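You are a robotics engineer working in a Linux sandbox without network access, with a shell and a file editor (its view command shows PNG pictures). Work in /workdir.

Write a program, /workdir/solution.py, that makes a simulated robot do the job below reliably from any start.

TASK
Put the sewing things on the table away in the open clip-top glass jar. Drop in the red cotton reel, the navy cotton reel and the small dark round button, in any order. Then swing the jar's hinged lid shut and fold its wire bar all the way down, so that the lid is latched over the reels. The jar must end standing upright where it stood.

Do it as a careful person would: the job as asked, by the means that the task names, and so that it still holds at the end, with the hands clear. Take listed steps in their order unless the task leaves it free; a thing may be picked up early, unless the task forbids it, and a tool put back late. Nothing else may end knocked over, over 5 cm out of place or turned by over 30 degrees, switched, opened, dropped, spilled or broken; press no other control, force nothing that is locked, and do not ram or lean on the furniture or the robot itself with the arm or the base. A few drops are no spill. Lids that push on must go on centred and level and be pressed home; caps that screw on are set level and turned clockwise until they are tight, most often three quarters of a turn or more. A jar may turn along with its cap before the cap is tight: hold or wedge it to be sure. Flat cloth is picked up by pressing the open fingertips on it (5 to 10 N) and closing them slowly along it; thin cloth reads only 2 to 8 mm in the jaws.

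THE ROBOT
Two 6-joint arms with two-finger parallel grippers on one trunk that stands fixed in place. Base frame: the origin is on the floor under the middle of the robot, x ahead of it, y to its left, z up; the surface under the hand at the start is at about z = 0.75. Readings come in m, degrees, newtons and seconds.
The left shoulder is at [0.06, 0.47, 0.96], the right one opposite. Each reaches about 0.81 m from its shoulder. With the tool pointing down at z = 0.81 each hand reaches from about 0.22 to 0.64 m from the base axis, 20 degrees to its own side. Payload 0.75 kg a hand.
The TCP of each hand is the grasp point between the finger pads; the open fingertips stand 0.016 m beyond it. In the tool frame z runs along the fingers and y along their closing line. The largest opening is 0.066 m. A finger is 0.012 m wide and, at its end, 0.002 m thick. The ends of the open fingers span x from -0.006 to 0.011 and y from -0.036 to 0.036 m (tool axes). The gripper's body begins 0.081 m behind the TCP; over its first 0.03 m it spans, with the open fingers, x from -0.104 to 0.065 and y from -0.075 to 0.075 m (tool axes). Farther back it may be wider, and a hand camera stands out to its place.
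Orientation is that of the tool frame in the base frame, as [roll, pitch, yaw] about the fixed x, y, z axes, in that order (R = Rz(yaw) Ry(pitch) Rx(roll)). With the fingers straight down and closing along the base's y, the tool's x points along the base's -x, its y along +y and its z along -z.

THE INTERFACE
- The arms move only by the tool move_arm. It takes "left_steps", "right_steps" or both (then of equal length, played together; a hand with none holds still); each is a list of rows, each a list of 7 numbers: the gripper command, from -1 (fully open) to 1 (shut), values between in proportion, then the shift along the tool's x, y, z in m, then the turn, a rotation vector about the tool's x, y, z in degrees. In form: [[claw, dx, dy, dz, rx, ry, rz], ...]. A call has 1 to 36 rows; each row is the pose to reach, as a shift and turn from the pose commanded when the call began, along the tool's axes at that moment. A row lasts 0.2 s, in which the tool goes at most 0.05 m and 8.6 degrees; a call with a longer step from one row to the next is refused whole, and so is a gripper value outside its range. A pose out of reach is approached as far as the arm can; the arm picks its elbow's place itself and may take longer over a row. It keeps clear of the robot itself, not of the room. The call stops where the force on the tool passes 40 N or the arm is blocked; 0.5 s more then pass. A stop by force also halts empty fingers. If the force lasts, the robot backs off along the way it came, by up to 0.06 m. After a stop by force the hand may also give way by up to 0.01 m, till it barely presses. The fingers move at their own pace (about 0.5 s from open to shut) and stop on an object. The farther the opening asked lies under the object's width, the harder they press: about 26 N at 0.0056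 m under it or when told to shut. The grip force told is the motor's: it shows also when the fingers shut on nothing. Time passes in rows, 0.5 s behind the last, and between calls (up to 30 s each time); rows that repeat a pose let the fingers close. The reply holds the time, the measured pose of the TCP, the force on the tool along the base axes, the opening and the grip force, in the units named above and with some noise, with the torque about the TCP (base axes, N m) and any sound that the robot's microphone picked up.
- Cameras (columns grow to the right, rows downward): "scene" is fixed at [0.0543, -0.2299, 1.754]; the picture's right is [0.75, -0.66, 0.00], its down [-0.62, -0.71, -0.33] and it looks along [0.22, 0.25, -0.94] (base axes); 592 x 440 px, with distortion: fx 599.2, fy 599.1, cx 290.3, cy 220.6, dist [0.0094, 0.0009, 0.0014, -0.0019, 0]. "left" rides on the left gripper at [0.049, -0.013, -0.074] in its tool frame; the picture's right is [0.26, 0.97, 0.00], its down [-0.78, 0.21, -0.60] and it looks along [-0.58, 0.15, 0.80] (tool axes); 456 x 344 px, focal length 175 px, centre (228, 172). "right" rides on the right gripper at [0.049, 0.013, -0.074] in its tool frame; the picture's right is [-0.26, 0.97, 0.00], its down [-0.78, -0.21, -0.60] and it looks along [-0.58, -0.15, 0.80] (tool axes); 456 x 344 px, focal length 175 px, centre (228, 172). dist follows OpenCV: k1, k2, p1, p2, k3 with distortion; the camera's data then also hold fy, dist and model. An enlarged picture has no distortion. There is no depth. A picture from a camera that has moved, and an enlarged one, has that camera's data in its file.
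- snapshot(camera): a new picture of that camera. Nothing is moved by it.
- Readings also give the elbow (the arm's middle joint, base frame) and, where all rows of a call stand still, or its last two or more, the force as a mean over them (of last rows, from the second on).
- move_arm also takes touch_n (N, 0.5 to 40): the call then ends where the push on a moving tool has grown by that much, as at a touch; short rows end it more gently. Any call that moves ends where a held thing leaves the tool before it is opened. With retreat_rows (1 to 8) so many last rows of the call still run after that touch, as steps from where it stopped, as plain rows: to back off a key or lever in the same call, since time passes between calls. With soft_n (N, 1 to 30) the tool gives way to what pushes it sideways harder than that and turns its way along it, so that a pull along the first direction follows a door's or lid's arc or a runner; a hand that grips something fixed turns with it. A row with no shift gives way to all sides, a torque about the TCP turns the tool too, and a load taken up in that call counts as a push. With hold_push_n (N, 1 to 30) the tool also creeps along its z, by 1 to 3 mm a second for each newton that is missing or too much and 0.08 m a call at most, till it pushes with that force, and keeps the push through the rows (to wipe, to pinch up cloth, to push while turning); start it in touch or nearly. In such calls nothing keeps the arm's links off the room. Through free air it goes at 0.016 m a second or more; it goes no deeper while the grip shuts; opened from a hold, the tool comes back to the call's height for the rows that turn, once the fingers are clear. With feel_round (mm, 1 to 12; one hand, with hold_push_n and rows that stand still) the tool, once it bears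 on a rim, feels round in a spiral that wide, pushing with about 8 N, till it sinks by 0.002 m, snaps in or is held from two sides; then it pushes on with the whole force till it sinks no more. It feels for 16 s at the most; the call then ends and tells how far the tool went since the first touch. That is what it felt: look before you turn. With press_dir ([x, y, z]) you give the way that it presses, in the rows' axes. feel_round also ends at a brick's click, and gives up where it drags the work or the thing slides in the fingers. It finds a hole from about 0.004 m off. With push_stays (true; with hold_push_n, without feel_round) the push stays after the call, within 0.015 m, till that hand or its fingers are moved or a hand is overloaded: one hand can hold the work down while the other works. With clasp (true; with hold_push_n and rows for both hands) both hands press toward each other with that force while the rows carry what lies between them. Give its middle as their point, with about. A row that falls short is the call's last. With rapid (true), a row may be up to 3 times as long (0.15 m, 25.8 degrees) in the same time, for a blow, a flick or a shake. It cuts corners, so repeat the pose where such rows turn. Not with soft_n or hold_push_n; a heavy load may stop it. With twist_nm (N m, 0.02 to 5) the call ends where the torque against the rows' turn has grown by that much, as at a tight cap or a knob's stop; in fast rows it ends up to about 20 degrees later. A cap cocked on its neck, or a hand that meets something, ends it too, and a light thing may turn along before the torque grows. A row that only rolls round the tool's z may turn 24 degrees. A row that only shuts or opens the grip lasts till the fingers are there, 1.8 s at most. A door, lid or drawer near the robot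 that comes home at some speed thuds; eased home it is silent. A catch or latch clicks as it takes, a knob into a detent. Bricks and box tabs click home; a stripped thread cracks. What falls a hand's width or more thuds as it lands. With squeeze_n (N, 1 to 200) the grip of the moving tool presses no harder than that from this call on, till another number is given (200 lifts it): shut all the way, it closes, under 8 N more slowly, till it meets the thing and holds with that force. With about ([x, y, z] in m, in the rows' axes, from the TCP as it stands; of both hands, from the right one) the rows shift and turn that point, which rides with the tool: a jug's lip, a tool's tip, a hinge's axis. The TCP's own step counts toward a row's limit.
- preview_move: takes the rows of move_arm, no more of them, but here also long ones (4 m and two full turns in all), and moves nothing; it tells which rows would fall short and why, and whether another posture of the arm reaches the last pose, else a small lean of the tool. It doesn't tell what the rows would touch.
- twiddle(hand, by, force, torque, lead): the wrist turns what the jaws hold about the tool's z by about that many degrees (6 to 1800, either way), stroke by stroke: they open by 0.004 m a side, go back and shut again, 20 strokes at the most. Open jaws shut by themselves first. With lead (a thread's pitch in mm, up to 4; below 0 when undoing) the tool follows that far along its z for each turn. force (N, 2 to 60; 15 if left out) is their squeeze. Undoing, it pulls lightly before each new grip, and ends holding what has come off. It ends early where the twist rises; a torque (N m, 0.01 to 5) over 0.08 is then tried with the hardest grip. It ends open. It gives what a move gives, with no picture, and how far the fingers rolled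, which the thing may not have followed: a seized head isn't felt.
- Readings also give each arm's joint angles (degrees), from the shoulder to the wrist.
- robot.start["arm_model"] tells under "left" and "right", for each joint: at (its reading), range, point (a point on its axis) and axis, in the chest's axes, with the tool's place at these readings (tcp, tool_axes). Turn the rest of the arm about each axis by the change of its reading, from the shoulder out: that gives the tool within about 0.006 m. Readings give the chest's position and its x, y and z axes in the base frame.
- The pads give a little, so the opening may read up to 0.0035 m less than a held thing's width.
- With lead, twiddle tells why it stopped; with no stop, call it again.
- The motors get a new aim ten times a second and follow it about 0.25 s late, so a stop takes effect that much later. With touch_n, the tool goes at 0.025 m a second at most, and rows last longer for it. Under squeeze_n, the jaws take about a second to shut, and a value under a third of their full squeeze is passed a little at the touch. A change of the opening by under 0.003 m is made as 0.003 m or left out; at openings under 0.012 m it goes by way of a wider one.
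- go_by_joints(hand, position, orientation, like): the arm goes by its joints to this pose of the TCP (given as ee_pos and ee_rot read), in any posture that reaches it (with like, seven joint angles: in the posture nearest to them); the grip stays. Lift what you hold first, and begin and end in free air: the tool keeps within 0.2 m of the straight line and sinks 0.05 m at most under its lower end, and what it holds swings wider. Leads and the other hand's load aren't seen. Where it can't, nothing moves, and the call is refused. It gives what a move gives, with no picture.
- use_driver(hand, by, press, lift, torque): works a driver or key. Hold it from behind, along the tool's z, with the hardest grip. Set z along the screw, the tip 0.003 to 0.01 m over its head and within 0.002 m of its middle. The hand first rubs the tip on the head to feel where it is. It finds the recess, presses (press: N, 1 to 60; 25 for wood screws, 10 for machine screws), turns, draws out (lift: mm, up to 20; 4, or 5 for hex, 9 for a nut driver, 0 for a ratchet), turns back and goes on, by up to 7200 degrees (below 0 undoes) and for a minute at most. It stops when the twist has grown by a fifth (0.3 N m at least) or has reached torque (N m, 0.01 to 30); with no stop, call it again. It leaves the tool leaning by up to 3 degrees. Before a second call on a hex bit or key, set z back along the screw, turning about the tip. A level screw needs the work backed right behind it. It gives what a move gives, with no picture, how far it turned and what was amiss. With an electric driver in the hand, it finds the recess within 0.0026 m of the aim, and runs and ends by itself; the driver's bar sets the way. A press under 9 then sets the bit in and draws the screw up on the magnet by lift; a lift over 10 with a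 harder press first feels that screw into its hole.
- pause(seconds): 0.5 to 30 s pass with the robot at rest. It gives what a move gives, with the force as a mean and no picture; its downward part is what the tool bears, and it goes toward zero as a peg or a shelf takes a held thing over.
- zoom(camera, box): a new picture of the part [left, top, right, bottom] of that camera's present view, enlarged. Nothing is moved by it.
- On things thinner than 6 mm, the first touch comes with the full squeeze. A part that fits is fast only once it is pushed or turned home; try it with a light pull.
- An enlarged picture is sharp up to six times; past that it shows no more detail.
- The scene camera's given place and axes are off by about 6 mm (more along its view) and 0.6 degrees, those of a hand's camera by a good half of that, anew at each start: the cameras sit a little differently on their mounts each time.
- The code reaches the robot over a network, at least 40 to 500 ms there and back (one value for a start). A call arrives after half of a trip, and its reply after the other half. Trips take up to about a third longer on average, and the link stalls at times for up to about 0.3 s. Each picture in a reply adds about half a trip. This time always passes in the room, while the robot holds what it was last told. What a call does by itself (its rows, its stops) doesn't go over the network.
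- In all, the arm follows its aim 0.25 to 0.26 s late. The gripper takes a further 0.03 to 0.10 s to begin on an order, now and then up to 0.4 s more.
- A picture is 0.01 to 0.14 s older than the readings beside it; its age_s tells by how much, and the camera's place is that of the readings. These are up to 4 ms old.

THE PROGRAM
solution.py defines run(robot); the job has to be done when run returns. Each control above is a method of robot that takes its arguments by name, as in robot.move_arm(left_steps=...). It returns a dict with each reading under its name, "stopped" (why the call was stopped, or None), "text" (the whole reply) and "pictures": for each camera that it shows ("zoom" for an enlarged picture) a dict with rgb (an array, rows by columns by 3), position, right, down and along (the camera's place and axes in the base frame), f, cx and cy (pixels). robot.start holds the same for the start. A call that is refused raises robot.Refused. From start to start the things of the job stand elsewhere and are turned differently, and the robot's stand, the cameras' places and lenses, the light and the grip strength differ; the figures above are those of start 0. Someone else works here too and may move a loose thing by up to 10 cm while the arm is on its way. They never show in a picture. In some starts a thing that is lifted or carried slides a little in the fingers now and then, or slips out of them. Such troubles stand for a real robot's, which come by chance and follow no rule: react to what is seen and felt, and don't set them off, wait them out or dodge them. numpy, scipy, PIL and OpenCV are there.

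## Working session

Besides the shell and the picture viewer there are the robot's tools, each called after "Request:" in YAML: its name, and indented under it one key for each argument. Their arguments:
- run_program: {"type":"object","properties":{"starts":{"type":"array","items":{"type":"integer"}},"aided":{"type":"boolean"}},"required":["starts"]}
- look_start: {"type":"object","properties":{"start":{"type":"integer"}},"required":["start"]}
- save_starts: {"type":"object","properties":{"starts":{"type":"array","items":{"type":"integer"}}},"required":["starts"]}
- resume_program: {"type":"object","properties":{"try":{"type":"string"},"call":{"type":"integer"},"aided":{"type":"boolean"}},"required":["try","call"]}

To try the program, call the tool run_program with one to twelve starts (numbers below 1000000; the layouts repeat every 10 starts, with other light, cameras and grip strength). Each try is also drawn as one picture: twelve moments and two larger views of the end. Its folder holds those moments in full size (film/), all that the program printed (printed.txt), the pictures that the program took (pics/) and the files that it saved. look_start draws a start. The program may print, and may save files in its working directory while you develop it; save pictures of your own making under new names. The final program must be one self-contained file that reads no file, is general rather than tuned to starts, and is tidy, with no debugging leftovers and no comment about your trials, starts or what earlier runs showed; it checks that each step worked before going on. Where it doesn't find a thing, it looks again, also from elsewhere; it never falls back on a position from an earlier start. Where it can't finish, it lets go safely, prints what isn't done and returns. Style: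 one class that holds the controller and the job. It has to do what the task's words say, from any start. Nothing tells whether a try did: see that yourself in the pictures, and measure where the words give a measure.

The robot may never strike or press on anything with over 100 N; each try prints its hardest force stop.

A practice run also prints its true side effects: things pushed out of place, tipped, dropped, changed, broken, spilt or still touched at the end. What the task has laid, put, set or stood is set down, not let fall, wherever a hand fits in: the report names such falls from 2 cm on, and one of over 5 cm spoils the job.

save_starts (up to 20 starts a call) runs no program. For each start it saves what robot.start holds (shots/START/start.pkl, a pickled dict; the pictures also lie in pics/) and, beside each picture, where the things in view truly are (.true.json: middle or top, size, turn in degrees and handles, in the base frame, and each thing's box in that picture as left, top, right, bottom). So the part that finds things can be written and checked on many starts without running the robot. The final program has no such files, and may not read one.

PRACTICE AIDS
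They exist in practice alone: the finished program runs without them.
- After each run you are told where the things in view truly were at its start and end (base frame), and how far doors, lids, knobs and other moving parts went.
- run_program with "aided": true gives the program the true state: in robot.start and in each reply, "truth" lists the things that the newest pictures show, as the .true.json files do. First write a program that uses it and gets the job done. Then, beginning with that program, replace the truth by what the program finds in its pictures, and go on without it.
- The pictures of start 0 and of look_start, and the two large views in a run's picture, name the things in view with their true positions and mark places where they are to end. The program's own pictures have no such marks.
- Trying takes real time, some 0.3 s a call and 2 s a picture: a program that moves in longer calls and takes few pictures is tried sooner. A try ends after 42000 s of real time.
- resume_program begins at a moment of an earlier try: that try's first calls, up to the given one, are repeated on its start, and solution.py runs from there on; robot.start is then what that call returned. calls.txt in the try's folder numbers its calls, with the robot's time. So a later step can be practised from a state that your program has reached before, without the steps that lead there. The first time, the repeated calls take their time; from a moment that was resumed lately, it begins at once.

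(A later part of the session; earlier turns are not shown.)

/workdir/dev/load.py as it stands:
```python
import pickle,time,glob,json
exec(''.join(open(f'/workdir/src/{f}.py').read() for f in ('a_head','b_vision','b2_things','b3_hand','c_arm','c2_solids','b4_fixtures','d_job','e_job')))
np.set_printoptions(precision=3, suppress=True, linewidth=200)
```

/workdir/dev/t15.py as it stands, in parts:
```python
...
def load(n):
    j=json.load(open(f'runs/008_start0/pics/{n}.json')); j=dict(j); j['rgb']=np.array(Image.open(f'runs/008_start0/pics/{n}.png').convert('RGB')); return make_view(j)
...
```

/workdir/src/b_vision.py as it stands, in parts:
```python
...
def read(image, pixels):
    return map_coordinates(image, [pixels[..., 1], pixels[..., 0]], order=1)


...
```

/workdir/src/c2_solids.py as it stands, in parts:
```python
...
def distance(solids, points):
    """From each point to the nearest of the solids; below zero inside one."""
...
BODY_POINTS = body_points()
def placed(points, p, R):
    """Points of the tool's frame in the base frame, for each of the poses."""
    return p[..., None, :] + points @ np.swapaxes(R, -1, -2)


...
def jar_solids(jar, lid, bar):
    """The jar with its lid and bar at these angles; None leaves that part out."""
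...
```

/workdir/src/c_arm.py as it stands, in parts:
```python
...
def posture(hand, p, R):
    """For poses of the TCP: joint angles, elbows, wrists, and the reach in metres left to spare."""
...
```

View /workdir/runs/016_start31/film.png

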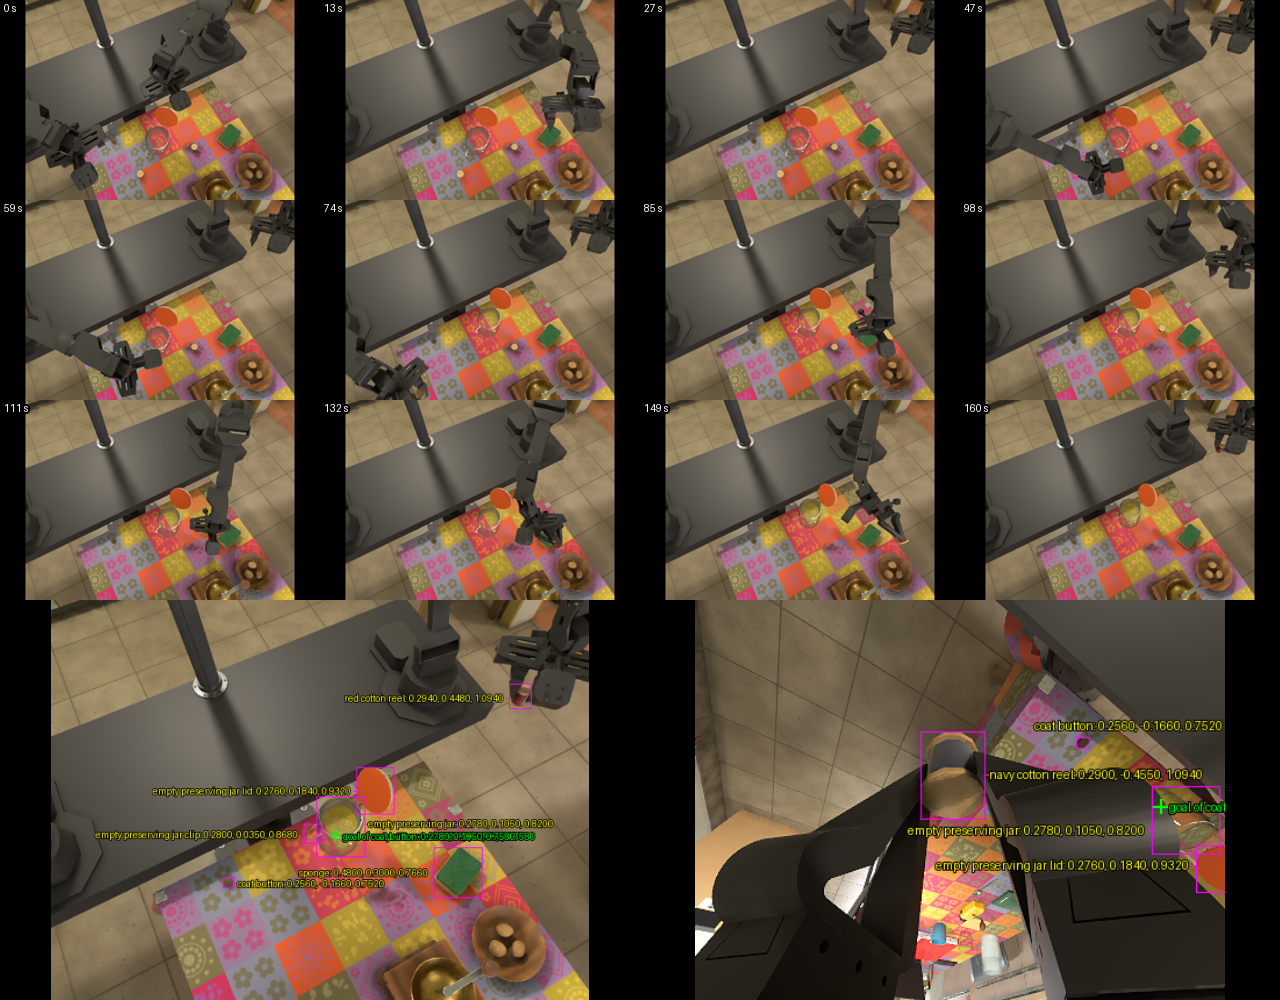

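```bash
cd /workdir && grep -n '' runs/016_start30/log.txt | sed -n '95,150p' | cut -c1-230 | sed -e 's/STOPPED.*/STOPPED/' | grep -v -E 'fit_jar|JAR|!!!!!'; sed -n '58,70p' runs/016_start31/log.txt | cut -c1-200; ls runs/016_start30/pics | head -80 | tr '\n' ' '
```

```text
95:#88 grip left 0.0 -> 0.0228 26.3 red[0.402,0.037,0.767]/0 
96:#89 t141 mv l1 [0.3974 0.0222 0.7866] err [-1.8  1.7 -7.1] 0.8 F 10 gap 0.0228 red[0.401,0.038,0.77]/1 
97:#90 t142 mv l1 [0.3981 0.0265 0.8046] err [ 1.6 -2.   0.4] 0.7 F 11 gap 0.0228 red[0.405,0.039,0.795]/0 
98:#91 t144 mv l1 [0.4007 0.029  0.8297] err [-0.8  0.8  0.3] 0.4 F 10 gap 0.0228 red[0.405,0.044,0.82]/1 
99:#92 t145 mv l1 [0.4032 0.0316 0.8547] err [ 0.4 -0.1 -0. ] 0.4 F 9 gap 0.0228 red[0.409,0.045,0.845]/0 
100:TRAVEL left [ 0.4474 -0.2039  0.82  ] [lean 55 to -60 yaw -168]
101:#96 t158 mv l57 [ 0.4474 -0.2039  0.82  ] err [ 6.8 30.2 -0.4] 38.2 F 15 gap 0.0228 red[0.472,-0.153,0.809]/48 
102:#97 t159 mv l1 [ 0.4474 -0.2039  0.82  ] err [ 4.5 24.3 -1.6] 28.8 F 15 gap 0.0228 red[0.47,-0.16,0.809]/49 
103:#98 t160 mv l1 [ 0.4474 -0.2039  0.82  ] err [ 4.3 20.6 -3. ] 20.1 F 17 gap 0.0228 jar [0.277,-0.023,0.82] -231.0 tilt 0 red[0.471,-0.164,0.808]/49 
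104:#99 t161 mv l1 [ 0.4474 -0.2039  0.82  ] err [ 2.5 17.5 -1.6] 16.5 F 8 gap 0.0228 jar [0.277,-0.024,0.82] -233.0 tilt 0 red[0.469,-0.168,0.81]/50 
105:#100 grip left 0.066 -> 0.0655 0.1 red[0.473,-0.169,0.767]/0 
106:#101 t164 mv l1 [ 0.4484 -0.1926  0.8323] err [ 0.2  1.2 -2.2] 0.8 F 33 gap 0.0655 jar [0.277,-0.025,0.82] -235.0 tilt 0 
107:#102 t165 mv l1 [ 0.4479 -0.1983  0.8461] err [-1.6  0.9 -3.3] 0.2 F 1 gap 0.0655 jar [0.277,-0.026,0.82] -236.0 tilt 0 
108:#103 t166 mv l1 [ 0.4474 -0.2039  0.86  ] err [-1.7  1.5 -0.3] 0.2 F 29 gap 0.0655 jar [0.277,-0.026,0.82] -237.0 tilt 0 
109:   mount [-0.1 -2.8  0.9] 0.55
110:#104 LOOK left  change [ 5.7  4.8 -2.3] 1.1 errors [  0.4  -0.7  -0.5  -1.4   1.8   2.   -4.  -14.1  -4.9] 
111:===== review #104
112:#105 t169 mv l1 [ 0.443  -0.1836  0.869 ] err [  5.3 -10.5  -0.5] 0.2 F 37 gap 0.0655  STOPPED
115:===== review #105
116:#106 t170 mv l1 [ 0.44   -0.1801  0.88  ] err [  4.4  -7.3 -20.9] 1.3 F 36 gap 0.0655 jar [0.277,-0.027,0.82] -237.0 tilt 0 STOPPED
119:===== review #106
120:#107 t172 mv l1 [ 0.4361 -0.1736  0.871 ] err [  3.6  -5.8 -20.5] 1.2 F 35 gap 0.0655 jar [0.277,-0.027,0.82] -238.0 tilt 0 STOPPED
123:===== review #107
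124:#108 t173 mv l1 [ 0.4363 -0.1737  0.864 ] err [ -1.6   2.6 -24.1] 2.0 F 40 gap 0.0655 jar [0.276,-0.026,0.821] -238.0 tilt 1 
125:#109 t174 mv l1 [ 0.4329 -0.168   0.8775] err [ 1.2 -0.2  1.4] 0.5 F 37 gap 0.0655 jar [0.272,-0.02,0.825] -236.0 tilt 7 
126:#110 t175 mv l1 [ 0.4295 -0.1624  0.8909] err [-0.7 -1.1  2.9] 0.6 F 33 gap 0.0655 bar 109.9 jar [0.269,-0.016,0.827] -235.0 tilt 10 
127:#111 t176 mv l1 [ 0.4261 -0.1567  0.9044] err [-0.7 -0.3 -0.7] 0.4 F 31 gap 0.0655 lid 114.9 jar [0.267,-0.013,0.828] -233.0 tilt 13 
128:TRAVEL left [0.3  0.45 1.1 ] [lean 0 to 0 yaw -45]
129:#112 t178 mv l4 [ 0.4054 -0.123   1.0144] err [ 0.7 -0.6  4.3] 0.6 F 26 gap 0.0655 lid 85.5 bar 109.5 jar [0.277,-0.022,0.822] -233.0 tilt 2 
130:#115 t188 mv l20 [0.3  0.45 1.1 ] err [-0.1  0.1  2.2] 0.4 F 15 gap 0.0655 lid 82.5 bar 109.2 jar [0.278,-0.023,0.82] -234.0 tilt 0 
133:SEEN [('reel', array([ 0.4627, -0.186 ]), 0.73), ('button', array([ 0.3458, -0.2381]), 0.73), ('reel', array([ 0.3332, -0.2396]), 0.37)] 7 ['reel', 'reel', 'button'] 
134:#121 grip right 0.0 -> 0.0 18.2  
135:TRAVEL right [ 0.3494 -0.1484  0.995 ] [lean 8 to 140 yaw 35]
136:#122 t198 mv r12 [ 0.3494 -0.1484  0.995 ] err [ 0.3  1.1 -9. ] 1.5 F 20 gap 0.0  
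137:#123 t199 mv r1 [ 0.3494 -0.1484  0.995 ] err [ 1.2  1.5 -0.5] 0.2 F 18 gap 0.0  
138:#124 LOOK right  change [-1.5 -0.3  1.7] 0.6 errors [ -0.3  -0.7   0.9  -0.8  -0.6   1.8 -11.5 -11.7   2.8] 
139:#125 t202 mv r1 [ 0.3492 -0.1476  0.9808] err [0.1 0.9 2.2] 0.5 F 9 gap 0.0  
140:#126 t203 mv r1 [ 0.3493 -0.148   0.9654] err [-0.   0.4 -0.3] 0.1 F 8 gap 0.0  
141:#127 t204 mv r1 [ 0.3494 -0.1484  0.95  ] err [0.7 0.3 0.6] 0.5 F 8 gap 0.0  
142:#128 LOOK right  change [-1.2 -0.1 -0.7] 0.2 errors [ -0.2  -0.7   0.9  -0.9  -0.6   1.9 -12.6 -11.5   2.5] 
143:PUSH lid right 2.3 [lean 8 to 15 yaw -90]
144:#129 t206 mv r1 [ 0.3395 -0.1345  0.9579] err [-0.8 -2.1 -3.5] 0.3 F 19 gap 0.0  
145:#130 t208 mv r1 [ 0.3302 -0.1209  0.9657] err [-0.6  0.9  1.7] 0.2 F 22 gap 0.0  
146:#131 t208 mv r1 [ 0.3228 -0.1103  0.9742] err [ 0.3 -0.1  0.2] 0.2 F 21 gap 0.0  
147:#132 t210 mv r1 [ 0.3145 -0.0985  0.98  ] err [ 0.7 -0.5  0.6] 0.3 F 22 gap 0.0  
148:#133 t210 mv r1 [ 0.3135 -0.097   0.9804] err [-0.6  1.8  0.3] 0.2 F 10 gap 0.0  
149:#134 t212 mv r1 [ 0.3253 -0.1109  0.9807] err [ 0.1  0.6 -1.8] 0.3 F 24 gap 0.0  
150:#135 t213 mv r1 [ 0.3377 -0.1266  0.9807] err [ 0.5 -0.4  1. ] 0.4 F 23 gap 0.0  
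TRAVEL right [0.3589 0.2015 0.82  ] [lean 55 to 66 yaw -27]
#48 t59 mv r6 [ 0.4406 -0.1299  0.9844] err [ 2.1 -0.   0.5] 0.5 F 9 gap 0.0232 nav[0.441,-0.134,0.973]/0 
#50 t66 mv r33 [0.3589 0.2015 0.82  ] err [ 49.6 -28.3  80.9] 15.8 F 7 gap 0.0232 jar [0.312,0.082,0.82] -63.0 tilt 0 nav[0.413,0.178,0.893]/54 STOPPED:stopped in row 15 (right hand): the force on the
!!!!! the right arm was stopped: stopped in row 15 (right hand): the force on the tool passed its limit at 40 N (the readings are from after the stop); the commanded pose is now the measured one
===== review #50
#51 t68 mv r1 [0.4041 0.1651 0.9187] err [ 1.3 -2.  -6.1] 0.6 F 29 gap 0.0232 nav[0.41,0.168,0.905]/53 
#52 t69 mv r1 [0.3996 0.157  0.9364] err [ 2.5 -2.5 -1.8] 0.6 F 30 gap 0.0232 nav[0.407,0.16,0.927]/53 
#53 t70 mv r1 [0.3952 0.1488 0.9541] err [-1.6  1.1  0.7] 0.5 F 28 gap 0.0232 nav[0.398,0.155,0.947]/53 
TRAVEL right [ 0.3  -0.45  1.1 ] [lean 0 to 0 yaw 45]
#55 t78 mv r29 [ 0.3  -0.45  1.1 ] err [-0.5 -0.7  5.7] 1.0 F 12 gap 0.0232 nav[0.294,-0.454,1.094]/8 
   fit_jar [  0.3728   0.017    0.     309.247 ] d [ 8.4 11.7  0.   3.6] support 0.15
   JAR None
   fit_jar [  0.3144   0.087    0.     296.4452] d [-0.2  0.5 -1.1  0.1] support 0.64
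000_left.json 000_left.png 000_right.json 000_right.png 000_scene.json 000_scene.png 002_left.json 002_left.png 005_right.json 005_right.png 006_zoom.json 006_zoom.png 007_zoom.json 007_zoom.png 008_zoom.json 008_zoom.png 009_zoom.json 009_zoom.png 010_zoom.json 010_zoom.png 011_zoom.json 011_zoom.png 012_zoom.json 012_zoom.png 013_zoom.json 013_zoom.png 014_zoom.json 014_zoom.png 015_zoom.json 015_zoom.png 019_left.json 019_left.png 025_right.json 025_right.png 028_zoom.json 028_zoom.png 029_zoom.json 029_zoom.png 030_zoom.json 030_zoom.png 031_zoom.json 031_zoom.png 032_zoom.json 032_zoom.png 036_right.json 036_right.png 042_right.json 042_right.png 047_right.json 047_right.png 064_right.json 064_right.png 078_right.json 078_right.png 084_zoom.json 084_zoom.png 085_zoom.json 085_zoom.png 086_zoom.json 086_zoom.png 087_zoom.json 087_zoom.png 088_zoom.json 088_zoom.png 093_left.json 093_left.png 099_left.json 099_left.png 104_left.json 104_left.png 126_left.json 126_left.png 140_zoom.json 140_zoom.png 141_zoom.json 141_zoom.png 142_zoom.json 142_zoom.png 143_zoom.json 143_zoom.png 
```

```bash
cd /workdir && cat > dev/t26.py <<'E'
exec(open('dev/load.py').read())
import sys
run, hand, t0, t1 = sys.argv[1], sys.argv[2], float(sys.argv[3]), float(sys.argv[4])
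d=pickle.load(open(f'runs/{run}/views.pkl','rb'))
jar=d['maps'][0][3]; print(jar)
S=jar_solids(jar,115,110)
for a,r in d['raw']:
    if t0<=r['time_s']<=t1 and f'{hand}_steps' in a:
        p=np.array(r[hand+'_ee_pos']); R=Rotation.from_euler('xyz',r[hand+'_ee_rot'],degrees=True).as_matrix()
        q,el,wr,sp=posture(hand,p,R)
        fore=wr+np.linspace(0,1,31)[:,None]*(el-wr); hd=wr+np.linspace(0,1,21)[:,None]*(p-wr)
        df=np.array([distance([s],fore) for s in S]); dh=np.array([distance([s],hd) for s in S]); db=np.array([distance([s],placed(BODY_POINTS,p,R)) for s in S])
        print(round(r['time_s']),len(a[hand+'_steps']),'q',r[hand+'_joint angles'],q.round(0),'wr',wr,'el',el,r[hand+'_elbow'],'sp %.3f'%sp,'\n     fore',df.min(1),'at',df.min(0).argmin(),'hand axis',dh.min(1),dh.min(0).argmin(),'body',db.min(1),BODY_POINTS[db.min(0).argmin()], r['text'][:150] if 'short' in r['text'] or 'limit' in r['text'] else '')
E
python3 dev/t26.py 016_start30 left 145 177; python3 dev/t26.py 016_start31 right 58 70
```

```text
[  0.27   -0.038   0.    130.32 ]
145 4 q [48.0, 44.4, 0.0, 62.0, 6.3, 71.2, 107.6] [ -48.   44.   62.   -6.   71. -108.] wr [0.422 0.069 1.048] el [0.229 0.283 1.133] [0.2291, 0.282, 1.1331] sp 0.058 
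     fore [0.208 0.18  0.206 0.246] at 0 hand axis [0.117 0.13  0.163 0.173] 20 body [0.066 0.065 0.104 0.117] [ 0.066  0.008 -0.07 ] 
149 16 q [50.9, 52.5, 0.0, 51.5, 4.1, 58.0, 43.8] [-51.  52.  52.  -4.  58. -44.] wr [0.416 0.031 1.022] el [0.233 0.257 1.095] [0.2331, 0.2571, 1.0948] sp 0.037 
     fore [0.174 0.136 0.165 0.214] at 0 hand axis [0.119 0.1   0.141 0.191] 11 body [0.049 0.031 0.07  0.125] [ 0.028 -0.076 -0.093] 
153 16 q [54.3, 61.8, 0.0, 40.9, 2.2, 45.7, -20.1] [-54.  62.  41.  -2.  46.  20.] wr [ 0.401 -0.005  0.984] el [0.231 0.233 1.05 ] [0.2309, 0.232, 1.049] sp 0.020 
     fore [0.126 0.083 0.119 0.168] at 0 hand axis [0.107 0.067 0.11  0.183] 6 body [0.03  0.011 0.037 0.118] [-0.007 -0.076 -0.11 ] 
157 16 q [57.2, 70.4, 0.0, 30.0, 0.6, 32.3, -84.9] [-57.  70.  30.  -1.  32.  85.] wr [ 0.384 -0.032  0.95 ] el [0.224 0.216 1.004] [0.224, 0.216, 1.0042] sp 0.008 
     fore [0.084 0.043 0.084 0.127] at 0 hand axis [0.086 0.038 0.081 0.16 ] 3 body [0.034 0.    0.018 0.107] [-0.04   0.    -0.182] 
158 9 q [57.2, 70.5, 0.0, 30.0, 0.6, 32.3, -85.0] [-57.  70.  30.  -1.  32.  85.] wr [ 0.384 -0.032  0.95 ] el [0.224 0.216 1.004] [0.224, 0.216, 1.0042] sp 0.008 
     fore [0.084 0.042 0.084 0.127] at 0 hand axis [0.086 0.038 0.081 0.16 ] 3 body [ 0.034 -0.     0.019  0.106] [-0.04   0.    -0.182] time_s: 157.8
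left_ee_pos: [0.4624, -0.1563, 0.8141]
left_ee_rot: [132.9, 4.3, 36.3]
left_ft_force: [-7.7, 12.2, 5.0]
left_torque: [0.18, 0.01, -0.02]
159 6 q [57.9, 70.5, 0.0, 31.3, -1.2, 28.8, -92.2] [-58.  70.  32.   1.  29.  92.] wr [ 0.377 -0.035  0.943] el [0.221 0.214 1.005] [0.221, 0.2139, 1.004] sp 0.009 
     fore [0.075 0.035 0.078 0.12 ] at 0 hand axis [0.077 0.032 0.074 0.152] 3 body [ 0.023 -0.007  0.018  0.095] [-0.04   0.018 -0.182] time_s: 158.8
left_ee_pos: [0.4597, -0.1623, 0.813]
left_ee_rot: [130.6, -2.8, 30.4]
left_ft_force: [-7.5, 12.8, 3.3]
left_torque: [-0.05, -0.03, 0.02
160 5 q [58.1, 70.5, 0.0, 32.5, -2.3, 25.7, -99.6] [-58.  70.  33.   2.  26. 100.] wr [ 0.374 -0.035  0.937] el [0.22  0.213 1.004] [0.22, 0.2132, 1.004] sp 0.011 
     fore [0.068 0.032 0.074 0.115] at 0 hand axis [0.071 0.029 0.071 0.147] 2 body [ 0.019 -0.008  0.021  0.089] [-0.04   0.018 -0.182] time_s: 159.8
left_ee_pos: [0.4592, -0.1661, 0.8117]
left_ee_rot: [129.3, -9.6, 25.3]
left_ft_force: [9.2, -13.7, 1.7]
left_torque: [0.46, 0.17, 0.01]
161 3 q [58.4, 70.5, 0.0, 32.6, -2.6, 24.6, -102.7] [-58.  70.  33.   3.  24. 103.] wr [ 0.371 -0.036  0.935] el [0.218 0.212 1.004] [0.219, 0.212, 1.0041] sp 0.011 
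     fore [0.066 0.029 0.072 0.113] at 0 hand axis [0.068 0.027 0.069 0.144] 2 body [ 0.016 -0.007  0.019  0.087] [-0.04   0.018 -0.182] time_s: 160.6
left_ee_pos: [0.4573, -0.1693, 0.8131]
left_ee_rot: [128.8, -12.4, 23.1]
left_ft_force: [4.6, -5.4, 2.6]
left_torque: [0.31, 0.36, 0.04]
163 1 q [58.4, 70.5, 0.0, 32.7, -1.9, 24.6, -103.2] [-58.  70.  33.   2.  25. 103.] wr [ 0.372 -0.036  0.936] el [0.219 0.212 1.004] [0.218, 0.2122, 1.0041] sp 0.011 
     fore [0.066 0.029 0.072 0.113] at 0 hand axis [0.069 0.027 0.069 0.144] 2 body [ 0.016 -0.007  0.019  0.087] [-0.04   0.018 -0.182] 
164 2 q [58.8, 70.6, 0.0, 30.7, -3.1, 25.8, -107.7] [-59.  71.  31.   3.  26. 108.] wr [ 0.37  -0.04   0.945] el [0.217 0.211 1.003] [0.2171, 0.211, 1.004] sp 0.009 
     fore [0.072 0.026 0.068 0.116] at 0 hand axis [0.074 0.022 0.065 0.148] 3 body [ 0.018 -0.006  0.013  0.091] [-0.04   0.036 -0.182] 
165 3 q [59.0, 70.6, 0.0, 28.9, -1.6, 26.4, -114.1] [-59.  71.  29.   1.  26. 114.] wr [ 0.369 -0.043  0.955] el [0.216 0.211 1.004] [0.2159, 0.2109, 1.0041] sp 0.007 
     fore [0.078 0.027 0.067 0.118] at 0 hand axis [0.079 0.02  0.061 0.152] 3 body [ 0.015 -0.002  0.011  0.096] [-0.04   0.036 -0.182] 
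166 3 q [59.1, 70.6, 0.0, 26.3, -1.2, 27.7, -119.7] [-59.  70.  27.   1.  28. 120.] wr [ 0.368 -0.045  0.968] el [0.215 0.21  1.004] [0.215, 0.2099, 1.003] sp 0.005 
     fore [0.089 0.03  0.066 0.123] at 0 hand axis [0.089 0.02  0.059 0.159] 4 body [ 0.013 -0.004  0.006  0.104] [-0.04   0.    -0.164] 
169 3 q [59.2, 67.0, 0.0, 31.3, -1.1, 26.3, -119.8] [-59.  67.  32.   1.  26. 120.] wr [ 0.365 -0.042  0.979] el [0.213 0.213 1.023] [0.2129, 0.2129, 1.0221] sp 0.010 
     fore [0.099 0.038 0.069 0.133] at 0 hand axis [0.094 0.022 0.058 0.162] 5 body [ 0.008 -0.005 -0.002  0.108] [-0.04   0.036 -0.164] time_s: 169.2
left_ee_pos: [0.4509, -0.1823, 0.8654]
left_ee_rot: [128.9, -25.2, 12.4]
left_ft_force: [-19.2, 30.9, 3.2]
left_torque: [-0.31, -0.29, -
170 3 q [59.2, 64.8, 0.0, 36.9, -1.2, 24.2, -119.8] [-59.  65.  37.   1.  24. 120.] wr [ 0.362 -0.037  0.973] el [0.212 0.215 1.034] [0.2121, 0.2151, 1.0342] sp 0.015 
     fore [0.093 0.038 0.071 0.133] at 0 hand axis [0.087 0.019 0.058 0.155] 5 body [ 0.001 -0.005 -0.     0.101] [-0.094 -0.008 -0.14 ] time_s: 170.3
left_ee_pos: [0.4467, -0.1755, 0.8561]
left_ee_rot: [130.2, -24.8, 11.9]
left_ft_force: [-19.3, 29.8, 2.9]
left_torque: [-0.28, -0.27, 0
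172 3 q [59.2, 62.6, 0.0, 42.3, -1.1, 22.1, -119.9] [-59.  63.  42.   1.  22. 120.] wr [ 0.359 -0.031  0.968] el [0.211 0.218 1.046] [0.211, 0.218, 1.0451] sp 0.022 
     fore [0.088 0.04  0.074 0.132] at 0 hand axis [0.079 0.017 0.059 0.148] 5 body [-0.002 -0.008 -0.005  0.093] [-0.094  0.023 -0.14 ] time_s: 171.6
left_ee_pos: [0.4419, -0.1674, 0.8476]
left_ee_rot: [131.4, -24.4, 11.2]
left_ft_force: [-17.9, 29.4, 2.9]
left_torque: [-0.32, -0.29, -
173 2 q [59.2, 61.2, 0.0, 46.2, -1.3, 21.6, -119.9] [-59.  61.  46.   1.  22. 120.] wr [ 0.356 -0.026  0.963] el [0.209 0.22  1.052] [0.2089, 0.2201, 1.0519] sp 0.028 
     fore [0.082 0.042 0.076 0.129] at 0 hand axis [0.072 0.017 0.06  0.142] 5 body [-0.004 -0.008 -0.006  0.085] [-0.076  0.023 -0.14 ] 
174 5 q [59.2, 56.2, 0.0, 49.6, -1.9, 21.0, -119.4] [-59.  56.  50.   2.  21. 119.] wr [ 0.352 -0.02   0.996] el [0.205 0.228 1.078] [0.2049, 0.2269, 1.0769] sp 0.034 
     fore [0.111 0.064 0.089 0.152] at 0 hand axis [0.092 0.021 0.058 0.159] 8 body [-0.002 -0.007 -0.002  0.082] [-0.058  0.023 -0.125] 
175 2 q [59.2, 53.0, 0.0, 53.1, -0.5, 20.4, -120.3] [-59.  53.  53.   0.  20. 120.] wr [ 0.349 -0.014  1.01 ] el [0.201 0.234 1.093] [0.2009, 0.2329, 1.0932] sp 0.040 
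     fore [0.124 0.078 0.098 0.163] at 0 hand axis [0.098 0.022 0.057 0.165] 9 body [ 0.004 -0.008 -0.003  0.079] [-0.058 -0.008 -0.109] 
176 2 q [59.1, 50.6, 0.0, 55.3, -0.3, 21.3, -120.8] [-59.  51.  55.   0.  21. 121.] wr [ 0.346 -0.009  1.022] el [0.198 0.239 1.104] [0.1981, 0.2392, 1.104] sp 0.044 
     fore [0.136 0.09  0.106 0.172] at 0 hand axis [0.103 0.025 0.057 0.171] 10 body [ 0.007 -0.008 -0.006  0.079] [-0.076 -0.008 -0.094] 
[  0.364   0.005   0.    305.671]
59 6 q [39.3, 28.7, 0.0, 64.0, 3.3, 83.9, -34.2] [ 39.  29.  64.   3.  84. -34.] wr [ 0.444 -0.156  1.18 ] el [ 0.212 -0.346  1.194] [0.2121, -0.3461, 1.1943] sp 0.063 
     fore [0.318 0.336 0.336 0.301] at 0 hand axis [0.147 0.234 0.234 0.119] 20 body [0.18  0.204 0.209 0.17 ] [-0.024  0.054 -0.077] 
63 16 q [51.8, 46.1, 0.0, 55.1, 1.1, 52.9, 29.1] [52. 46. 55.  1. 53. 29.] wr [ 0.401 -0.037  1.066] el [ 0.219 -0.268  1.125] [0.2188, -0.268, 1.1249] sp 0.044 
     fore [0.177 0.171 0.171 0.175] at 0 hand axis [0.039 0.098 0.113 0.074] 18 body [0.029 0.039 0.057 0.038] [ 0.066 -0.024 -0.07 ] 
66 16 q [60.8, 56.0, 0.0, 46.8, -0.7, 25.6, 77.5] [61. 56. 47. -1. 26. 78.] wr [0.341 0.031 1.012] el [ 0.198 -0.224  1.078] [0.1981, -0.2239, 1.0779] sp 0.029 
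     fore [0.122 0.065 0.065 0.156] at 0 hand axis [0.075 0.019 0.047 0.144] 9 body [ 0.    -0.007  0.005  0.07 ] [ 0.028 -0.011 -0.11 ] time_s: 66.3
left_ee_pos: [0.297, 0.4532, 1.1038]
left_ee_rot: [179.8, 1.2, 134.7]
left_ft_force: [4.2, -0.8, 5.2]
left_torque: [0.04, 0.36, 0.01]
lef
68 3 q [60.5, 52.4, 0.0, 51.3, -0.3, 25.4, 76.9] [61. 52. 51. -0. 25. 77.] wr [0.338 0.022 1.025] el [ 0.195 -0.232  1.096] [0.1951, -0.231, 1.0962] sp 0.037 
     fore [0.135 0.077 0.077 0.165] at 0 hand axis [0.078 0.023 0.051 0.146] 11 body [ 0.003 -0.005  0.008  0.067] [ 0.028 -0.011 -0.093] 
69 4 q [60.5, 48.4, 0.0, 54.7, -1.1, 25.6, 78.3] [61. 48. 55. -1. 26. 78.] wr [0.333 0.014 1.047] el [ 0.19  -0.24   1.115] [0.19, -0.24, 1.1152] sp 0.043 
     fore [0.157 0.095 0.095 0.182] at 0 hand axis [0.089 0.031 0.056 0.154] 12 body [ 0.018 -0.007  0.009  0.075] [ 0.047 -0.024 -0.094] 
```

View /workdir/runs/016_start30/film.png

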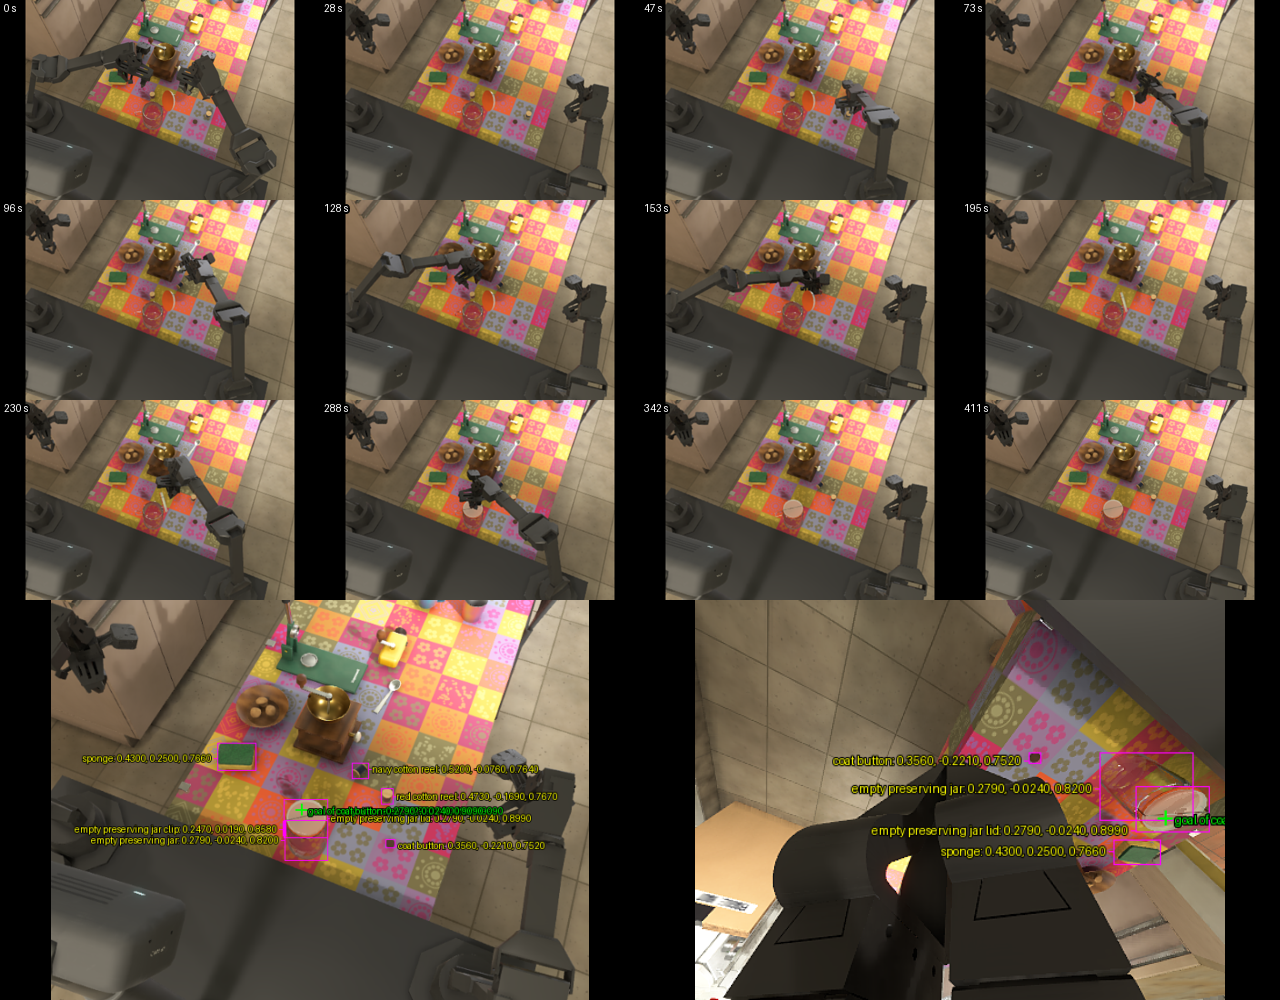

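```bash
cd /workdir && tail -62 runs/016_start34/log.txt | cut -c1-200; grep -h SHOT runs/016*/log.txt | cut -c1-100
```

```text
#217 t380 mv r1 [ 0.4452 -0.0803  0.914 ] err [-0.7  0.3  2.5] 0.6 F 6 gap 0.0  
#218 t381 mv r1 [ 0.4448 -0.0803  0.9085] err [0.  0.4 1.6] 0.2 F 6 gap 0.0  
#219 t382 mv r1 [ 0.4444 -0.0802  0.9029] err [ 1.3 -0.8  0.6] 0.4 F 6 gap 0.0 bar 98.9 
#220 t383 mv r1 [ 0.4457 -0.0812  0.8979] err [ 0.6  0.4 -1.4] 0.3 F 22 gap 0.0 bar 86.4 
#221 t384 mv r1 [ 0.4463 -0.0816  0.8927] err [0.6 0.9 2.8] 0.5 F 6 gap 0.0 bar 84.7 
#222 t385 mv r1 [ 0.4466 -0.0811  0.8914] err [ 0.1 -0.1 -0.8] 0.2 F 6 gap 0.0 bar 77.6 
#223 t386 mv r1 [ 0.4462 -0.0815  0.8874] err [-0.4 -0.5  0.5] 0.3 F 6 gap 0.0 bar 72.9 
#224 t387 mv r1 [ 0.4455 -0.081   0.8824] err [-0.4  0.4 -0.4] 0.4 F 6 gap 0.0 bar 63.3 
#225 t389 mv r1 [ 0.4537 -0.0909  0.8968] err [ 0.2  0.4 -4.7] 0.6 F 9 gap 0.0 bar 63.0 
#226 t390 mv r1 [ 0.4624 -0.1012  0.9116] err [ 0.3 -0.5  0.2] 0.1 F 8 gap 0.0  
#227 t392 mv r1 [ 0.4711 -0.1115  0.9263] err [0.3 0.5 0.3] 0.3 F 8 gap 0.0  
TRAVEL right [ 0.3  -0.45  1.1 ] [lean 0 to 0 yaw 45]
#229 t398 mv r24 [ 0.3  -0.45  1.1 ] err [-0.2 -0.7  2.3] 0.6 F 14 gap 0.0  
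SHOT bar 
TRAVEL right [ 0.4827 -0.1086  0.925 ] [lean 40 to 113 yaw -30]
#232 t406 mv r24 [ 0.4827 -0.1086  0.925 ] err [ 1.2  0.3 -2. ] 0.3 F 20 gap 0.0  
#233 LOOK right  change [-0.  -0.4 -0.3] 0.1 errors [-1.8 -0.9  1.2  3.1 -1.2  0.3 -9.5 -6.6  1. ] 
#234 t408 mv r1 [ 0.4734 -0.1012  0.9109] err [-1.3 -0.2 -5.1] 1.1 F 27 gap 0.0  
#235 t410 mv r1 [ 0.4629 -0.0937  0.8991] err [0.4 0.4 1.4] 0.2 F 26 gap 0.0  
#236 t411 mv r1 [ 0.4524 -0.0861  0.8873] err [-0.3 -0.7 -0.7] 0.1 F 25 gap 0.0  
#237 LOOK right  change [-0.  -0.2 -0.1] 0.0 errors [-1.9 -0.9  1.2  3.1 -1.1  0.3 -9.5 -6.7  1. ] 
PUSH bar right 2.3 [lean 40 to 150 yaw 7]
#238 t414 mv r1 [ 0.448  -0.0834  0.8816] err [-0.3 -0.1 -0. ] 0.1 F 23 gap 0.0  
#239 t415 mv r1 [ 0.4438 -0.0798  0.8768] err [ 0.6 -1.   0.4] 0.4 F 8 gap 0.0 bar 56.5 jar [0.374,-0.011,0.82] -36.0 tilt 0 
#240 t416 mv r1 [ 0.4418 -0.0783  0.8722] err [-0.4  0.9  4.3] 0.4 F 5 gap 0.0 bar 6.8 
#241 t417 mv r1 [ 0.4403 -0.0769  0.8724] err [-0.   0.9  0.4] 0.3 F 5 gap 0.0  
#242 t418 mv r1 [ 0.4392 -0.0763  0.8682] err [ 0.1 -0.   0.7] 0.1 F 6 gap 0.0  
#243 t419 mv r1 [ 0.4383 -0.0757  0.8669] err [0.2 0.6 0.4] 0.2 F 5 gap 0.0  
#244 t420 mv r1 [ 0.45   -0.0846  0.8673] err [-0.5 -0.1 -0.8] 0.5 F 21 gap 0.0  
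#245 t421 mv r1 [ 0.4616 -0.0941  0.8673] err [-0.1 -1.  -0.4] 0.1 F 22 gap 0.0  
#246 t423 mv r1 [ 0.4732 -0.1036  0.8673] err [ 0.   0.9 -0.2] 0.3 F 22 gap 0.0  
#247 t424 mv r1 [ 0.4848 -0.1131  0.8673] err [0.2 0.4 0.1] 0.1 F 23 gap 0.0  
TRAVEL right [ 0.3  -0.45  1.1 ] [lean 0 to 0 yaw 45]
#249 t430 mv r23 [ 0.3  -0.45  1.1 ] err [ 0.4 -0.4  3.1] 0.7 F 14 gap 0.0  
SHOT bar 
===== fold_bar #250
TRAVEL right [ 0.4741 -0.1012  0.8889] [lean 32 to 113 yaw -32]
#252 t438 mv r25 [ 0.4741 -0.1012  0.8889] err [-0.7  1.2 -1.7] 0.3 F 14 gap 0.0  
#253 LOOK right  change [-0.1  0.3  0.1] 0.1 errors [-1.8 -0.9  1.2  3.2 -1.2  0.3 -9.6 -6.7  1. ] 
#254 t440 mv r1 [ 0.4619 -0.0915  0.8787] err [-0.8 -1.6 -5.2] 0.8 F 28 gap 0.0  
#255 t442 mv r1 [ 0.4504 -0.0833  0.8701] err [-0.1  0.2 -0.2] 0.1 F 26 gap 0.0  
#256 t443 mv r1 [ 0.4389 -0.0751  0.8614] err [0.  0.  0.7] 0.2 F 25 gap 0.0  
#257 LOOK right  change [-0.4 -0.  -0.1] 0.0 errors [-1.8 -0.9  1.3  3.2 -1.2  0.2 -9.9 -6.8  1. ] 
PUSH wire bar right 2.3 [lean 32 to 150 yaw 4]
#258 t445 mv r1 [ 0.4329 -0.0709  0.8595] err [0.7 0.4 2.3] 0.5 F 18 gap 0.0  
#259 t447 mv r1 [ 0.4274 -0.0666  0.8569] err [ 3.2 -2.   0.5] 0.6 F 23 gap 0.0 bar 6.6 
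#260 t448 mv r1 [ 0.4248 -0.0647  0.8553] err [-0.7 -1.2 -2.8] 0.3 F 24 gap 0.0 jar [0.37,-0.007,0.82] -36.0 tilt 0 
#261 t449 mv r1 [ 0.4236 -0.0638  0.8553] err [-1.5  1.2  0.6] 0.5 F 8 gap 0.0 bar 6.7 jar [0.368,-0.005,0.821] -36.0 tilt 1 
#262 t450 mv r1 [ 0.4224 -0.0629  0.8553] err [-0.2  0.8  1.1] 0.2 F 21 gap 0.0 bar 6.6 jar [0.368,-0.005,0.821] -35.0 tilt 2 
#263 t451 mv r1 [ 0.4212 -0.062   0.8553] err [ 0.6 -0.6 -1. ] 0.2 F 24 gap 0.0 bar 6.8 jar [0.367,-0.004,0.82] -35.0 tilt 0 
#264 t452 mv r1 [ 0.42   -0.0611  0.8553] err [ 1.3 -1.6 -1.7] 0.3 F 25 gap 0.0 bar 6.6 
#265 t453 mv r1 [ 0.4188 -0.0602  0.8553] err [-1.2 -0.  -2.3] 0.3 F 19 gap 0.0 jar [0.363,-0.002,0.82] -35.0 tilt 0 
#266 t454 mv r1 [ 0.4176 -0.0593  0.8553] err [-0.4  0.3  0.4] 0.2 F 21 gap 0.0 bar 6.7 jar [0.363,-0.001,0.821] -35.0 tilt 1 
#267 t455 mv r1 [ 0.4164 -0.0584  0.8553] err [ 0.7 -0.4  0.8] 0.1 F 14 gap 0.0 jar [0.362,-0.001,0.821] -35.0 tilt 1 
#268 t456 mv r1 [ 0.4285 -0.0685  0.8561] err [-1.7  2.   5.1] 0.6 F 21 gap 0.0 bar 6.8 jar [0.363,-0.002,0.82] -35.0 tilt 0 
#269 t458 mv r1 [ 0.4399 -0.0782  0.8561] err [-0.7  1.   1. ] 0.2 F 22 gap 0.0  
#270 t459 mv r1 [ 0.4513 -0.0879  0.8561] err [-0.6  0.8 -0.2] 0.1 F 21 gap 0.0  
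#271 t460 mv r1 [ 0.4628 -0.0976  0.8561] err [ 0.5 -0.2  0.5] 0.1 F 22 gap 0.0  
TRAVEL right [ 0.3  -0.45  1.1 ] [lean 0 to 0 yaw 45]
#273 t467 mv r24 [ 0.3  -0.45  1.1 ] err [-0.7  0.6  2.2] 0.7 F 13 gap 0.0  
SHOT latched 
END 274 calls lid -0.0 bar 6.8 jar [0.363,-0.002,0.82] -35.0 tilt 0 red[0.437,0.23,0.767]/0 nav[0.306,-0.257,0.764]/90 coa[0.242,0.067,0.752]/0 spo[0.43,0.3,0.766]/ han[0.6,0.1,0.833]/0
SHOT lid 
SHOT lid 
SHOT lid 
SHOT shut 
SHOT bar 
SHOT bar 
SHOT latched 
SHOT lid 
SHOT lid 
SHOT lid 
SHOT shut 
SHOT bar 
SHOT bar 
SHOT latched 
SHOT lid 
SHOT lid 
SHOT lid 
SHOT shut 
SHOT bar 
SHOT bar 
SHOT latched 
SHOT lid 
SHOT lid 
SHOT lid 
SHOT shut 
SHOT bar 
SHOT bar 
SHOT latched 
```

```bash
cd /workdir && for d in runs/013* runs/014* runs/016_start3[025]; do echo "== $d $(grep 'PUSH wire' $d/log.txt | tail -1)"; awk '/===== fold_bar/{f=1} f' $d/log.txt | grep -E ' bar | jar \[|HEARD' | grep -v -E 'SEEN|END|PUSH' | grep -v -E 'bar ([1-9][0-9]\.|1[0-9][0-9])' | sed -e 's/ t[0-9]* mv ..//' -e 's/gap 0.0[0-9]* //' -e 's/\(red\|nav\|coa\)\[[^ ]* *//g' | cut -c1-170 | tail -6; done
```

```text
== runs/013_start2 PUSH wire bar left 2.7 [lean 40 to -120 yaw 7]
#194 [0.4659 0.0234 0.8687] err [-0.1  0.2 -0.2] 0.3 F 6 bar 6.8 
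#198 [0.4555 0.0156 0.8563] err [ 0.  -0.5  1.9] 0.3 F 23 bar 0.2 HEARD:click
== runs/013_start3 PUSH wire bar right 3.2 [lean 56 to 120 yaw 12]
#224 [ 0.4864 -0.0401  0.8697] err [-0.3 -0.6 -1.7] 0.2 F 8 bar 5.8 
#229 [ 0.4707 -0.0359  0.8531] err [-0.4  1.1  0.1] 0.2 F 26 bar 0.2 HEARD:click
== runs/013_start6 PUSH wire bar left 1.3 [lean 32 to 180 yaw 0]
#205 [0.3717 0.2438 0.874 ] err [-0.5 -0.7 -0. ] 0.2 F 8 bar 6.3 
#210 [0.3622 0.2305 0.8574] err [ 0.1  0.2 -0.3] 0.3 F 7 bar 0.2 HEARD:click
== runs/014_start20 PUSH wire bar left 2.4 [lean 32 to -180 yaw -0]
#216 [0.2188 0.0507 0.874 ] err [-2.3  0.7 -1.3] 0.1 F 13 bar 7.2 
#221 [0.2291 0.038  0.8574] err [0.3 0.2 0.3] 0.1 F 14 bar 0.2 HEARD:click
== runs/014_start21 PUSH wire bar right 2.0 [lean 40 to 165 yaw 4]
#207 [ 0.4078 -0.0849  0.8724] err [-0.2  0.9  0.3] 0.2 F 6 bar 5.7 
#213 [ 0.396  -0.068   0.8535] err [ 1.4 -0.1  1.3] 0.7 F 5 bar 0.0 HEARD:click
#214 [ 0.4085 -0.0847  0.8548] err [-1.7 -0.3 -0.9] 0.5 F 2 bar -0.0 
== runs/014_start24 PUSH wire bar right 1.7 [lean 40 to 150 yaw 7]
#201 [ 0.4463 -0.0607  0.8726] err [-0.5  0.6  0. ] 0.4 F 6 bar 6.4 
#206 [ 0.433  -0.0512  0.856 ] err [-0.9 -0.3 -1.3] 0.1 F 18 bar 0.2 HEARD:click
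== runs/014_start25 PUSH wire bar right 2.1 [lean 40 to 165 yaw 4]
#195 [0.4246 0.0579 0.8724] err [-1.6  0.6 -0.4] 0.1 F 20 bar 6.2 
#200 [0.4229 0.0742 0.8558] err [-1.3  1.  -0.7] 0.4 F 24 bar 0.2 HEARD:click
== runs/014_start27 PUSH wire bar left 1.6 [lean 40 to 165 yaw 4]
#235 [0.3802 0.2332 0.8682] err [-0.3 -1.2 -0.1] 0.2 F 12 bar 6.8 
#240 [0.3878 0.2176 0.8535] err [-0.7  0.3 -0.5] 0.2 F 12 bar 0.2 HEARD:click
== runs/014_start28 PUSH wire bar right 2.5 [lean 40 to 150 yaw 7]
#207 [ 0.2758 -0.0377  0.8684] err [-0.1  0.7 -0.4] 0.1 F 14 bar 5.6 
#212 [ 0.2842 -0.0225  0.8537] err [-0.5  0.9  0.2] 0.3 F 18 bar -0.0 jar [0.323,0.045,0.82] -120.0 tilt 0 HEARD:click
== runs/014_start29 PUSH wire bar left 2.0 [lean 40 to 180 yaw 0]
#194 [ 0.3144 -0.0156  0.8723] err [ 1.1  1.  -0.6] 0.4 F 20 bar 6.9 
#199 [ 0.3305 -0.0131  0.8557] err [ 0.9 -1.2  0.3] 0.3 F 7 bar 0.2 HEARD:click
== runs/016_start30 PUSH wire bar left 2.1 [lean 32 to -165 yaw -3]
#257 [0.2258 0.0191 0.8569] err [ 1.5 -0.8  1.1] 0.3 F 15 bar 0.2 HEARD:click
== runs/016_start32 PUSH wire bar left 2.2 [lean 40 to -135 yaw -8]
#246 [0.4641 0.0129 0.8556] err [ 0.6 -0.4 -0. ] 0.2 F 6 bar 0.2 HEARD:click
== runs/016_start35 PUSH wire bar right 1.6 [lean 40 to 165 yaw 4]
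#231 [0.4201 0.0746 0.855 ] err [ 2.2 -0.9  2.3] 0.3 F 25 bar 5.8 
#232 [0.4197 0.0775 0.8535] err [ 1.3 -0.5  2.2] 0.1 F 25 bar -0.0 jar [0.416,0.149,0.82] -80.0 tilt 0 HEARD:click
#233 [0.4232 0.0571 0.8557] err [-4.5  1.2 -9.2] 1.2 F 26 jar [0.416,0.15,0.82] -80.0 tilt 0 
```

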